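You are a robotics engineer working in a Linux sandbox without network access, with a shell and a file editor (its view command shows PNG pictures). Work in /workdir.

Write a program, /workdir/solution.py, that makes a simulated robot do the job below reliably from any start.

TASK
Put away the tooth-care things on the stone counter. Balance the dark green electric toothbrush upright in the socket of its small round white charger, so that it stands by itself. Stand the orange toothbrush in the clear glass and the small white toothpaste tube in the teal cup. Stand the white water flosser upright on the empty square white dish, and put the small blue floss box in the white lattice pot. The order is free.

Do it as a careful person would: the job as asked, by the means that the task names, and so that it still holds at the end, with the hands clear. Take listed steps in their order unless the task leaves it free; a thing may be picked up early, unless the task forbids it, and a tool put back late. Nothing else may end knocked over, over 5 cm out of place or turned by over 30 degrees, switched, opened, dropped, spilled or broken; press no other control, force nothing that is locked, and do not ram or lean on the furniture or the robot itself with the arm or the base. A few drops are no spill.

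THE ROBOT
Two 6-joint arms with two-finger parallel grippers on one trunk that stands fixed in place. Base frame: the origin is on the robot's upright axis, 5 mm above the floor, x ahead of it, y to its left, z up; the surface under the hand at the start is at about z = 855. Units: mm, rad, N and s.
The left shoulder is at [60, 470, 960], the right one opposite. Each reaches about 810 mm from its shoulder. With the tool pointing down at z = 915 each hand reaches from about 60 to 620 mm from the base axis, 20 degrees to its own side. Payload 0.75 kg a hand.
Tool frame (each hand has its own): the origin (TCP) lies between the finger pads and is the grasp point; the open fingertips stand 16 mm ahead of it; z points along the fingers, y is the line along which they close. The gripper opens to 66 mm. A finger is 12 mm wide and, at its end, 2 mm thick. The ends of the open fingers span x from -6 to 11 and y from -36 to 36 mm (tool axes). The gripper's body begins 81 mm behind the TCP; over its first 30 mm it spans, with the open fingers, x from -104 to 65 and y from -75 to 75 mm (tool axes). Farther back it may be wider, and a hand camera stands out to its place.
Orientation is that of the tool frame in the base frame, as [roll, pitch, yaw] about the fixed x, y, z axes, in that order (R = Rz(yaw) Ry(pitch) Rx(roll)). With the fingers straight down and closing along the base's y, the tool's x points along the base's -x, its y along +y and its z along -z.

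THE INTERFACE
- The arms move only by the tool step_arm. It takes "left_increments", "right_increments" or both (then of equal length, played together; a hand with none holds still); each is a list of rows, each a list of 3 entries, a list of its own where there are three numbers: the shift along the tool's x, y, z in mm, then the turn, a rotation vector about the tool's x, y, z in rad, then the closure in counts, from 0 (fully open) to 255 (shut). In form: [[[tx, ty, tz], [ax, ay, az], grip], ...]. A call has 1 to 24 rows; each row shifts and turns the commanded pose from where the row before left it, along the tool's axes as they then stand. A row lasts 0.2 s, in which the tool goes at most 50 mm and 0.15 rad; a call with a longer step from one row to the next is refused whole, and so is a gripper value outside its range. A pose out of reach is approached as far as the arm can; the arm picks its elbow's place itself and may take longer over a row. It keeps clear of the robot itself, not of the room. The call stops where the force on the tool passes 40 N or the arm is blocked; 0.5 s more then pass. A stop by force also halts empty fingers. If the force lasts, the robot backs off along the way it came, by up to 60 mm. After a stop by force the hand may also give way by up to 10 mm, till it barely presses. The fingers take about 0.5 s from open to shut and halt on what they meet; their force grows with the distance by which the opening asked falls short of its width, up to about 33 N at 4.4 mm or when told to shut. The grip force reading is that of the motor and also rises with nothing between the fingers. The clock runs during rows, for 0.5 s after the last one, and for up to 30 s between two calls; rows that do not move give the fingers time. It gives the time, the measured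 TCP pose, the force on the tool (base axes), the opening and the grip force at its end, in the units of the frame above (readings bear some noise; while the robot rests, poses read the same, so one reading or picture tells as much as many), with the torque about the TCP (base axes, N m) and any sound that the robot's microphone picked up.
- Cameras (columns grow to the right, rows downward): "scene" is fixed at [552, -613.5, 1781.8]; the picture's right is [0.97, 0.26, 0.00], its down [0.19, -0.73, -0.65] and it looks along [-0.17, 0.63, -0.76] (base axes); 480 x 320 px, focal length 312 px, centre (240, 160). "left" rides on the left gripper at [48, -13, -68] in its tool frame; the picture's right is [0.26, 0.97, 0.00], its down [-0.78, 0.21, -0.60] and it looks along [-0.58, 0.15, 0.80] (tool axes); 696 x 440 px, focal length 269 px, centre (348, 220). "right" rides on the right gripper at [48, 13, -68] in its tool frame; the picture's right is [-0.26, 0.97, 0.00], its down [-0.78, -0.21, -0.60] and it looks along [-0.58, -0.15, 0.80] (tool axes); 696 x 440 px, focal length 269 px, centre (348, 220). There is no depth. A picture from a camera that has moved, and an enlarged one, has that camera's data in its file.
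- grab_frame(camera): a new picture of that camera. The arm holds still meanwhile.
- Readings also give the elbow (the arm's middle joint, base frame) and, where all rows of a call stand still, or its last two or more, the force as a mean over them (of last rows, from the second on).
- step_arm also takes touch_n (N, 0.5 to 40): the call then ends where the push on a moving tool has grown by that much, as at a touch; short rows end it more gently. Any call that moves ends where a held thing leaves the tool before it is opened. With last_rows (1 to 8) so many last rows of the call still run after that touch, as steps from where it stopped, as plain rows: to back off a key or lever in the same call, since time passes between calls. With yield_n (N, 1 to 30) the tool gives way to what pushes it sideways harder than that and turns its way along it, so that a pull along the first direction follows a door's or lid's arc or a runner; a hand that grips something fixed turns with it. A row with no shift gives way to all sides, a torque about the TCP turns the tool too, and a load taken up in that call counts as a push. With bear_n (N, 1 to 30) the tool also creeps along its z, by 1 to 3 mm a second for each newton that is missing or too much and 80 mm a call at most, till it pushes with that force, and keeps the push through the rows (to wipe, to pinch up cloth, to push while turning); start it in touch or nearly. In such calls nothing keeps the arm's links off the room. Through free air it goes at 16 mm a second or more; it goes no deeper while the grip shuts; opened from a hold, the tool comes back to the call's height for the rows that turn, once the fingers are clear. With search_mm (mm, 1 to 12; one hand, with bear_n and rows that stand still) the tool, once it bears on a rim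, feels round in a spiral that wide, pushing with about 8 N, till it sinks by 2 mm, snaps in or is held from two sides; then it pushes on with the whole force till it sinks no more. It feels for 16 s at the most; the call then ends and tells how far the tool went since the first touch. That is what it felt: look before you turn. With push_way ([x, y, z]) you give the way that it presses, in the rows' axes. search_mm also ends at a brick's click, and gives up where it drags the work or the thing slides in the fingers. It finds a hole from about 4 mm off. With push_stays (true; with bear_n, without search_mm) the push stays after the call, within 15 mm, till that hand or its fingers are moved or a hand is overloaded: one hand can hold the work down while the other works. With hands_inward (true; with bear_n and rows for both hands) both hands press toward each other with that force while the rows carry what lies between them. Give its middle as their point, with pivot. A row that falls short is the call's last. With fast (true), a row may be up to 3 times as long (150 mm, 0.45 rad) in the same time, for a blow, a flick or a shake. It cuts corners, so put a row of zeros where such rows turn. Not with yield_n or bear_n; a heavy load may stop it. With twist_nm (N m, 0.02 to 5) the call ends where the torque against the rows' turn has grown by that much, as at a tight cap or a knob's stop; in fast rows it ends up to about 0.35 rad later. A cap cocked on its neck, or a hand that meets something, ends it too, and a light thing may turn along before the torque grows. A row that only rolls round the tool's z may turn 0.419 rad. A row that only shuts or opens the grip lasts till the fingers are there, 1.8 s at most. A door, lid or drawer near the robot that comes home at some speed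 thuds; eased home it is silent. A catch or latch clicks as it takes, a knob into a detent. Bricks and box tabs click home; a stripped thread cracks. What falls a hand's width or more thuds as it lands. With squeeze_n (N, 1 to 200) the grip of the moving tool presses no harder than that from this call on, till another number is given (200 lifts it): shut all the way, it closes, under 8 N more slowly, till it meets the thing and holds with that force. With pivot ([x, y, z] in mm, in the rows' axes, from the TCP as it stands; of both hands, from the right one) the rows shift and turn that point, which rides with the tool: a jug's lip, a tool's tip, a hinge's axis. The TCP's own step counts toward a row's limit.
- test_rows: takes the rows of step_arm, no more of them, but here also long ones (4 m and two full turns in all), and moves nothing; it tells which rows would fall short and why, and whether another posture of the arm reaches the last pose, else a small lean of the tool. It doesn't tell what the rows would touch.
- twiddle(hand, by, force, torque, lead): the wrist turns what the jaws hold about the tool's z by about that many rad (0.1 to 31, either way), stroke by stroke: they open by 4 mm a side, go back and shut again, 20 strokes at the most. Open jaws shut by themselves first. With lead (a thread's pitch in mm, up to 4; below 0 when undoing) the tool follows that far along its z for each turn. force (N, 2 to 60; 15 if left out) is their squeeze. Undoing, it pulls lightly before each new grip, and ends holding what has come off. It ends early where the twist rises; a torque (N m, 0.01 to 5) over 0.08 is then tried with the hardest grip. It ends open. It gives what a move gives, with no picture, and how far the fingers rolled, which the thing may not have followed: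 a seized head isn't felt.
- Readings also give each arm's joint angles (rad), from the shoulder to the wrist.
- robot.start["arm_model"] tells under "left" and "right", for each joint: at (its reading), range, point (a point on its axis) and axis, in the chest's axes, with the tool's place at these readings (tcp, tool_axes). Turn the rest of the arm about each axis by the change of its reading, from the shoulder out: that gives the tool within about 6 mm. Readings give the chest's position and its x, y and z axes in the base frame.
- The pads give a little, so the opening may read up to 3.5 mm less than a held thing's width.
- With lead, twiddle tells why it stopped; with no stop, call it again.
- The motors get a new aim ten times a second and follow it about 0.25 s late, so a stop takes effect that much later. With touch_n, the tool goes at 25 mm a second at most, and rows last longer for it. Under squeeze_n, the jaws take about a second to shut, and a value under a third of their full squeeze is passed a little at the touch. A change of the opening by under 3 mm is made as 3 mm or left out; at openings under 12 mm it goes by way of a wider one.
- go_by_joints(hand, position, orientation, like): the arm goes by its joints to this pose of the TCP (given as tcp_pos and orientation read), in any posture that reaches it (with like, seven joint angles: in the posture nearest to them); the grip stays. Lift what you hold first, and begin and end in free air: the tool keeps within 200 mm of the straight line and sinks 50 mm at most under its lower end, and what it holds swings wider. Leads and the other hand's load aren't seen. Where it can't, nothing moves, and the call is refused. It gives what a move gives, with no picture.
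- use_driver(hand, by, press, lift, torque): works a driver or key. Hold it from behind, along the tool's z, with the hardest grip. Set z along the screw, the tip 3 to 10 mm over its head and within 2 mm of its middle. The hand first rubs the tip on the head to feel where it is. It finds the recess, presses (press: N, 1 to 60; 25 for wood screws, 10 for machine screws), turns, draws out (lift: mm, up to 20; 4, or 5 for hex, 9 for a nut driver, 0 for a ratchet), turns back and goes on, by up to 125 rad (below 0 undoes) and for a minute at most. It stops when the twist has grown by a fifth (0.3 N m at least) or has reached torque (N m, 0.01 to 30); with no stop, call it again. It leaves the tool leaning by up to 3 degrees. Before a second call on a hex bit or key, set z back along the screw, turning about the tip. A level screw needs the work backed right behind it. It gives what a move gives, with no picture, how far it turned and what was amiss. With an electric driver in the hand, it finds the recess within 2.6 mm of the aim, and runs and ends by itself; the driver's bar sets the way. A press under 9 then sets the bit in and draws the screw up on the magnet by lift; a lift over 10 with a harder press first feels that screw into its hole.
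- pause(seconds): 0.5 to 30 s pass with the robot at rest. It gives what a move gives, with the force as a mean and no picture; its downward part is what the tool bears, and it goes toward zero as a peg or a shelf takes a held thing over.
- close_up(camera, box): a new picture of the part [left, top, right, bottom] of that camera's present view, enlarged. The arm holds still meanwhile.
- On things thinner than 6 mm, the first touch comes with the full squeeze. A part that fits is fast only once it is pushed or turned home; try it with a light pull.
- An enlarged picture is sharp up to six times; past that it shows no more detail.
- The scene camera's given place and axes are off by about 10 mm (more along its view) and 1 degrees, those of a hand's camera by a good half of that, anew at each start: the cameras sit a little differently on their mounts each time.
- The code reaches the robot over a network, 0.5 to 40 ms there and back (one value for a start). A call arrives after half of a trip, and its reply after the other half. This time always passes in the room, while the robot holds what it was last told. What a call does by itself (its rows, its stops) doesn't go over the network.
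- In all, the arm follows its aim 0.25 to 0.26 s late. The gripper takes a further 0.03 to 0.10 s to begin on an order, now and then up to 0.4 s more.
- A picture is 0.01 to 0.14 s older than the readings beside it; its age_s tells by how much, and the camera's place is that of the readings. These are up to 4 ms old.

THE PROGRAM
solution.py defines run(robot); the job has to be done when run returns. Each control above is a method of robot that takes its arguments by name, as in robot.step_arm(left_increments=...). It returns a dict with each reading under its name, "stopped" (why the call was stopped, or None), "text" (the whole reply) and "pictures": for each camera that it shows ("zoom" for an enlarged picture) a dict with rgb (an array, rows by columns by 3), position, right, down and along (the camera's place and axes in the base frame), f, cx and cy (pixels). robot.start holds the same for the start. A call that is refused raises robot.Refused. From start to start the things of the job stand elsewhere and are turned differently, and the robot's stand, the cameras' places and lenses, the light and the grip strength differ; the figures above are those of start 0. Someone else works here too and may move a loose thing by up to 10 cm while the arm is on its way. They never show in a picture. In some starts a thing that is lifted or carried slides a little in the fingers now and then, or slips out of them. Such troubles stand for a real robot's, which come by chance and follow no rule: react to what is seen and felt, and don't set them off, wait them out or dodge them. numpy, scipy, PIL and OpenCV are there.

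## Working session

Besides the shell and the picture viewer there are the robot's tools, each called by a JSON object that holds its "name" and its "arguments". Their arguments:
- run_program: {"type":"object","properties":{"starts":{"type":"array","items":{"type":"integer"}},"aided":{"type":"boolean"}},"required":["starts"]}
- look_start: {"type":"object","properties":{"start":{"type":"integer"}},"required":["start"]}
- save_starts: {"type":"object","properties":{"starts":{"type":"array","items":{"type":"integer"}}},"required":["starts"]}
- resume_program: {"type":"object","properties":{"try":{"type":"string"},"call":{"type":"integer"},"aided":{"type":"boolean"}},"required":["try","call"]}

Start 0 reads:
time: 0.0
left_tcp_pos: [344.0, 390.0, 1142.2]
left_orientation: [3.14, -0.009, 3.141]
left_ft_force: [0.4, -0.1, -0.1]
left_wrist_torque: [-0.01, 0.05, -0.03]
left_grip_width: 65.9
left_finger_force: 0.1
left_joint angles: [0.274, -0.175, 0.0, 1.487, 0.002, 1.838, 0.272]
left_elbow: [67.1, 467.9, 1266.1]
right_tcp_pos: [300.4, -470.5, 1157.9]
right_orientation: [-3.14, -0.005, -3.14]
right_ft_force: [-0.1, -0.1, -0.8]
right_wrist_torque: [-0.01, 0.01, 0.0]
right_grip_width: 65.9
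right_finger_force: 0.1
right_joint angles: [-0.002, -0.337, 0.0, 1.587, -0.002, 1.899, -0.003]
right_elbow: [17.2, -470.0, 1263.0]
chest position: [-0.1, -0.0, 960.0]
chest axes: [[1.0, 0.0, 0.0], [0.0, 1.0, 0.0], [0.0, 0.0, 1.0]]
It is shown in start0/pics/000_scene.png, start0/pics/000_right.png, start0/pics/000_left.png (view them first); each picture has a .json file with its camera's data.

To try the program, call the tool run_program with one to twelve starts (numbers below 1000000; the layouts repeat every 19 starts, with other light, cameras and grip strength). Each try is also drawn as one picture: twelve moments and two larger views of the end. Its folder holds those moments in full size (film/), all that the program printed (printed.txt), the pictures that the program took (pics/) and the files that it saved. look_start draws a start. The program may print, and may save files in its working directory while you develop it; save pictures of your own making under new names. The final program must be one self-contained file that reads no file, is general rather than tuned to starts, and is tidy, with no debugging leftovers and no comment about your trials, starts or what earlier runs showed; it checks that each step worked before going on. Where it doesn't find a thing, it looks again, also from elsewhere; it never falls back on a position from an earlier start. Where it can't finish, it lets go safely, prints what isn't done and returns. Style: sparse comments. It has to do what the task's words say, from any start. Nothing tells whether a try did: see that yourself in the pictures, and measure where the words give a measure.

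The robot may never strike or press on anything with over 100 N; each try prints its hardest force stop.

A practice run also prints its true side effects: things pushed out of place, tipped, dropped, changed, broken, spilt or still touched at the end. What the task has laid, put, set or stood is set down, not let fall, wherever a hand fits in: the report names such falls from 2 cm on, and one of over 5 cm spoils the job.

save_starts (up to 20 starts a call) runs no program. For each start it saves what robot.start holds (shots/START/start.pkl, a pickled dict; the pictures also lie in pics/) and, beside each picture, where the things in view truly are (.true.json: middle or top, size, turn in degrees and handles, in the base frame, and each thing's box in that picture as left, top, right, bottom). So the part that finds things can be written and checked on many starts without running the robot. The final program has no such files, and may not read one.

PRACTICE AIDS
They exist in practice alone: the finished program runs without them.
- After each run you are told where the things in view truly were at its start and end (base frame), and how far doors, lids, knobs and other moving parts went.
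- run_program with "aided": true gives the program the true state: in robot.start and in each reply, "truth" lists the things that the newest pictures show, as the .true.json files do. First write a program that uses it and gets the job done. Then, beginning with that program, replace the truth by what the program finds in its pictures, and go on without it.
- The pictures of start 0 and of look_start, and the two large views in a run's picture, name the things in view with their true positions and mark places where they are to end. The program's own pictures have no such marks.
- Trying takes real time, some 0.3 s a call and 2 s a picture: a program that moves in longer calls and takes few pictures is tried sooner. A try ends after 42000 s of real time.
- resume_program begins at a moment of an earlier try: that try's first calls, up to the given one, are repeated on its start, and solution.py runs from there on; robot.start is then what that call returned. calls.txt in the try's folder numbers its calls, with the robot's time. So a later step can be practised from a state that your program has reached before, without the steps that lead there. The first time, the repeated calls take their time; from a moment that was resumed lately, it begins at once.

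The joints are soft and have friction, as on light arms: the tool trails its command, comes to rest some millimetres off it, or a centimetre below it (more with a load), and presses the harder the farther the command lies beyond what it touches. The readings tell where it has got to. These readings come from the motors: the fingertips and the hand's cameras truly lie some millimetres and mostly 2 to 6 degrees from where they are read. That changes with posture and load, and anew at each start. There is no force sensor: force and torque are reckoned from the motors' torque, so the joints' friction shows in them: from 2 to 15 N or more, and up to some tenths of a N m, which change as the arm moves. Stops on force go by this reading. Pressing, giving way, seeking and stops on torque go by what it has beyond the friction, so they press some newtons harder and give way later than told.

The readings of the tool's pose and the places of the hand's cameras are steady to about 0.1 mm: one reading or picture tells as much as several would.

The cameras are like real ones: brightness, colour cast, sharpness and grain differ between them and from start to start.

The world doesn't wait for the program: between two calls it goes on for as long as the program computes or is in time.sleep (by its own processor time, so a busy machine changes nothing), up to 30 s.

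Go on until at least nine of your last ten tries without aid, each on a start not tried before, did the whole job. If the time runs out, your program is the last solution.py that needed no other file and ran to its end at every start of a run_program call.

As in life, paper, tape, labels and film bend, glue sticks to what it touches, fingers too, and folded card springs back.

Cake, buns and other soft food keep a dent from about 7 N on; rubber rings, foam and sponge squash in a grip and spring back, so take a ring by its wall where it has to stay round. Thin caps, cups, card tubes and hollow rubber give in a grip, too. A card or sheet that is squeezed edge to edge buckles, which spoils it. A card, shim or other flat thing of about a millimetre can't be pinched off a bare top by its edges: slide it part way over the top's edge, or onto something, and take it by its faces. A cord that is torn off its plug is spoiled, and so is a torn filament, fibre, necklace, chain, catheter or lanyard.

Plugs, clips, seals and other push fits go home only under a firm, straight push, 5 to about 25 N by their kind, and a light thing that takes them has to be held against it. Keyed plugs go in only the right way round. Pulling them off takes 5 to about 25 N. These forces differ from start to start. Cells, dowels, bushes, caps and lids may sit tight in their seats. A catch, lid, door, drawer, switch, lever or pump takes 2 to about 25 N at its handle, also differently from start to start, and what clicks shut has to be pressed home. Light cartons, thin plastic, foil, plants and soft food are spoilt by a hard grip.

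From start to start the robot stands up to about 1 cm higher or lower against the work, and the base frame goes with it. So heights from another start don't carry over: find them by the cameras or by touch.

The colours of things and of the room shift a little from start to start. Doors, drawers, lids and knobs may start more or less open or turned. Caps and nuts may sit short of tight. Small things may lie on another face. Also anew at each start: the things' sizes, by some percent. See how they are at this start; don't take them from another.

```bash
cd /workdir && ls -laR . | head -50 && cat start0/pics/*.json; nproc; free -g; python3 -V; pip list 2>/dev/null
```

```text
.:
total 16
drwxr-xr-x  4 agent agent 4096 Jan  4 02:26 .
drwxr-xr-x 22 root  root  4096 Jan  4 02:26 ..
drwxr-xr-x  2 agent agent 4096 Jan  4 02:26 pics
drwxr-xr-x  3 agent agent 4096 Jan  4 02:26 start0

./pics:
total 8
drwxr-xr-x 2 agent agent 4096 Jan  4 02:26 .
drwxr-xr-x 4 agent agent 4096 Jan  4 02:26 ..

./start0:
total 12
drwxr-xr-x 3 agent agent 4096 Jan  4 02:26 .
drwxr-xr-x 4 agent agent 4096 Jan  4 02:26 ..
drwxr-xr-x 2 agent agent 4096 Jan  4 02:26 pics

./start0/pics:
total 1036
drwxr-xr-x 2 agent agent   4096 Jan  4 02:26 .
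drwxr-xr-x 3 agent agent   4096 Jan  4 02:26 ..
-rw-r--r-- 1 agent agent    195 Jan  1  1970 000_left.json
-rw-r--r-- 1 agent agent 411543 Jan  1  1970 000_left.png
-rw-r--r-- 1 agent agent    199 Jan  1  1970 000_right.json
-rw-r--r-- 1 agent agent 360534 Jan  1  1970 000_right.png
-rw-r--r-- 1 agent agent    193 Jan  1  1970 000_scene.json
-rw-r--r-- 1 agent agent 260515 Jan  1  1970 000_scene.png
{"position": [296.9, 378.7, 1210.7], "right": [-0.2544, 0.9671, 0.0034], "down": [0.7816, 0.2036, 0.5896], "along": [0.5696, 0.1527, -0.8077], "f": 269.1, "cx": 348.0, "cy": 220.0, "age_s": 0.05}{"position": [253.8, -457.8, 1226.6], "right": [0.2553, 0.9668, -0.0037], "down": [0.7793, -0.2035, 0.5927], "along": [0.5722, -0.1543, -0.8055], "f": 269.1, "cx": 348.0, "cy": 220.0, "age_s": 0.041}{"position": [552.0, -613.5, 1781.8], "right": [0.9664, 0.2572, 0.0], "down": [0.1946, -0.731, -0.654], "along": [-0.1682, 0.632, -0.7565], "f": 311.9, "cx": 240.0, "cy": 160.0, "age_s": 0.091}2
               total        used        free      shared  buff/cache   available
Mem:               3           0           3           0           0           3
Swap:              0           0           0
Python 3.13.15
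```

View /workdir/start0/pics/000_scene.png

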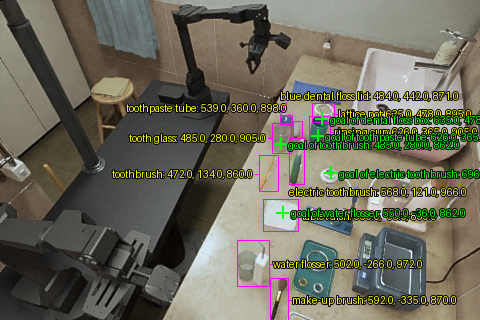

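View /workdir/start0/pics/000_right.png

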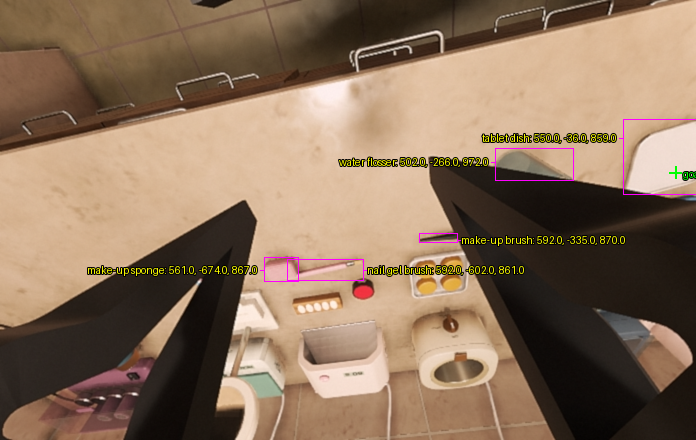

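View /workdir/start0/pics/000_left.png

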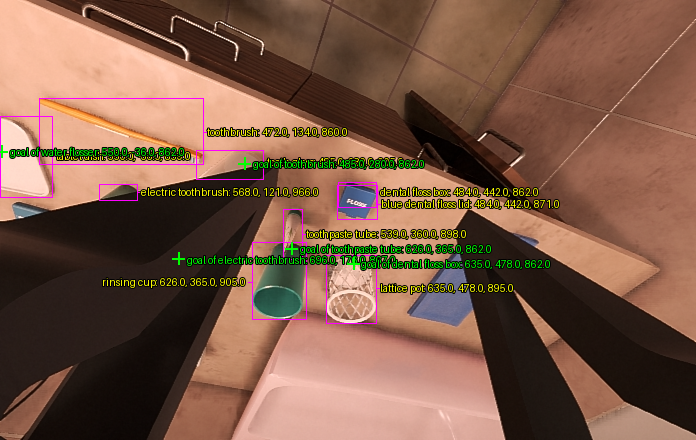

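{"name": "save_starts", "arguments": {"starts": [0,1,2,3,4,5,6,7,8,9,10,11,12,13,14,15,16,17,18,19]}}

```text
shots/0: start.pkl, pics/000_scene.true.json, pics/000_right.true.json, pics/000_left.true.json
shots/1: start.pkl, pics/000_scene.true.json, pics/000_right.true.json, pics/000_left.true.json
shots/2: start.pkl, pics/000_scene.true.json, pics/000_right.true.json, pics/000_left.true.json
shots/3: start.pkl, pics/000_scene.true.json, pics/000_right.true.json, pics/000_left.true.json
shots/4: start.pkl, pics/000_scene.true.json, pics/000_right.true.json, pics/000_left.true.json
shots/5: start.pkl, pics/000_scene.true.json, pics/000_right.true.json, pics/000_left.true.json
shots/6: start.pkl, pics/000_scene.true.json, pics/000_right.true.json, pics/000_left.true.json
shots/7: start.pkl, pics/000_scene.true.json, pics/000_right.true.json, pics/000_left.true.json
shots/8: start.pkl, pics/000_scene.true.json, pics/000_right.true.json, pics/000_left.true.json
shots/9: start.pkl, pics/000_scene.true.json, pics/000_right.true.json, pics/000_left.true.json
shots/10: start.pkl, pics/000_scene.true.json, pics/000_right.true.json, pics/000_left.true.json
shots/11: start.pkl, pics/000_scene.true.json, pics/000_right.true.json, pics/000_left.true.json
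shots/12: start.pkl, pics/000_scene.true.json, pics/000_right.true.json, pics/000_left.true.json
shots/13: start.pkl, pics/000_scene.true.json, pics/000_right.true.json, pics/000_left.true.json
shots/14: start.pkl, pics/000_scene.true.json, pics/000_right.true.json, pics/000_left.true.json
shots/15: start.pkl, pics/000_scene.true.json, pics/000_right.true.json, pics/000_left.true.json
shots/16: start.pkl, pics/000_scene.true.json, pics/000_right.true.json, pics/000_left.true.json
shots/17: start.pkl, pics/000_scene.true.json, pics/000_right.true.json, pics/000_left.true.json
shots/18: start.pkl, pics/000_scene.true.json, pics/000_right.true.json, pics/000_left.true.json
shots/19: start.pkl, pics/000_scene.true.json, pics/000_right.true.json, pics/000_left.true.json
```

```bash
cd /workdir && ls -R shots/0 && cat shots/0/pics/*scene.true.json; python3 -c "
import numpy, scipy, cv2, PIL
print(numpy.__version__, scipy.__version__, cv2.__version__, PIL.__version__)"; python3 -c "import torch" ; python3 -c "import sklearn"; python3 -c "import matplotlib"; which gcc g++ cc
```

```text
shots/0:
pics
start.pkl

shots/0/pics:
000_left.json
000_left.png
000_left.true.json
000_right.json
000_right.png
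000_right.true.json
000_scene.json
000_scene.png
000_scene.true.json
{"time_s": 0.0, "things": [{"name": "electric toothbrush", "centre": [568.0, 121.0, 966.0], "size": [30.0, 30.0, 222.0], "yaw": 83.0, "tilt": 0, "foot_top_z": [855.0, 1077.0], "box": [289, 138, 304, 184]}, {"name": "toothbrush charger", "top": [696.0, 176.0, 867.0], "size": [32.0, 32.0], "yaw": -97.0}, {"name": "toothbrush", "centre": [472.0, 134.0, 860.0], "size": [180.0, 15.0, 11.0], "yaw": 83.0, "tilt": 6, "foot_top_z": [853.0, 867.0], "box": [259, 155, 278, 191]}, {"name": "tooth glass", "centre": [485.0, 280.0, 905.0], "size": [72.0, 70.0, 100.0], "yaw": -100.0, "tilt": 0, "foot_top_z": [855.0, 955.0], "box": [272, 123, 291, 153]}, {"name": "toothpaste tube", "centre": [539.0, 360.0, 898.0], "size": [32.0, 21.0, 87.0], "yaw": -3.0, "tilt": 0, "foot_top_z": [855.0, 942.0], "box": [293, 121, 302, 138]}, {"name": "rinsing cup", "centre": [626.0, 365.0, 905.0], "size": [72.0, 70.0, 100.0], "yaw": 140.0, "tilt": 0, "foot_top_z": [855.0, 955.0], "box": [309, 116, 330, 145]}, {"name": "water flosser", "centre": [502.0, -266.0, 972.0], "size": [60.0, 87.0, 234.0], "yaw": -104.0, "tilt": 0, "foot_top_z": [855.0, 1089.0], "box": [237, 240, 269, 286]}, {"name": "tablet dish", "centre": [550.0, -36.0, 859.0], "size": [110.0, 110.0, 8.0], "yaw": -89.0, "tilt": 0, "foot_top_z": [855.0, 863.0], "box": [263, 199, 298, 231]}, {"name": "dental floss box", "centre": [484.0, 442.0, 862.0], "size": [46.0, 46.0, 13.0], "yaw": 88.0, "tilt": 0, "foot_top_z": [855.0, 868.0]}, {"name": "lattice pot", "centre": [635.0, 478.0, 895.0], "size": [78.0, 78.0, 79.0], "yaw": -14.0, "tilt": 0, "foot_top_z": [855.0, 934.0], "box": [312, 103, 334, 122]}, {"name": "blue dental floss lid", "centre": [484.0, 442.0, 871.0], "handles": [[508.0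, 441.0, 871.0]], "moves": "turns", "axis": [-0.04, -1.0, 0.0], "pivot": [461.0, 443.0, 868.0], "now": -0.0, "shut_open": [0.0, 120.0], "box": [280, 115, 292, 124]}, {"name": "nail gel brush", "centre": [592.0, -602.0, 861.0], "size": [151.0, 11.0, 11.0], "yaw": 87.0, "tilt": 0, "foot_top_z": [855.0, 866.0]}, {"name": "make-up sponge", "centre": [561.0, -674.0, 867.0], "corners": [[546.0, -647.0, 867.0], [541.0, -696.0, 867.0], [576.0, -700.0, 867.0], [581.0, -650.0, 867.0]], "top_z": 879.0}, {"name": "make-up brush", "centre": [592.0, -335.0, 870.0], "size": [164.0, 30.0, 30.0], "yaw": 85.0, "tilt": 9, "foot_top_z": [853.0, 887.0], "box": [270, 278, 288, 320]}]}2.3.5 1.16.1 4.12.0 12.3.0Traceback (most recent call last):
  File "<string>", line 1, in <module>
    import torch
ModuleNotFoundError: No module named 'torch'
Traceback (most recent call last):
  File "<string>", line 1, in <module>
    import sklearn
ModuleNotFoundError: No module named 'sklearn'
Traceback (most recent call last):
  File "<string>", line 1, in <module>
    import matplotlib
ModuleNotFoundError: No module named 'matplotlib'
which: no gcc in (/usr/local/sbin:/usr/local/bin:/usr/sbin:/usr/bin:/sbin:/bin)
which: no g++ in (/usr/local/sbin:/usr/local/bin:/usr/sbin:/usr/bin:/sbin:/bin)
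which: no cc in (/usr/local/sbin:/usr/local/bin:/usr/sbin:/usr/bin:/sbin:/bin)
```

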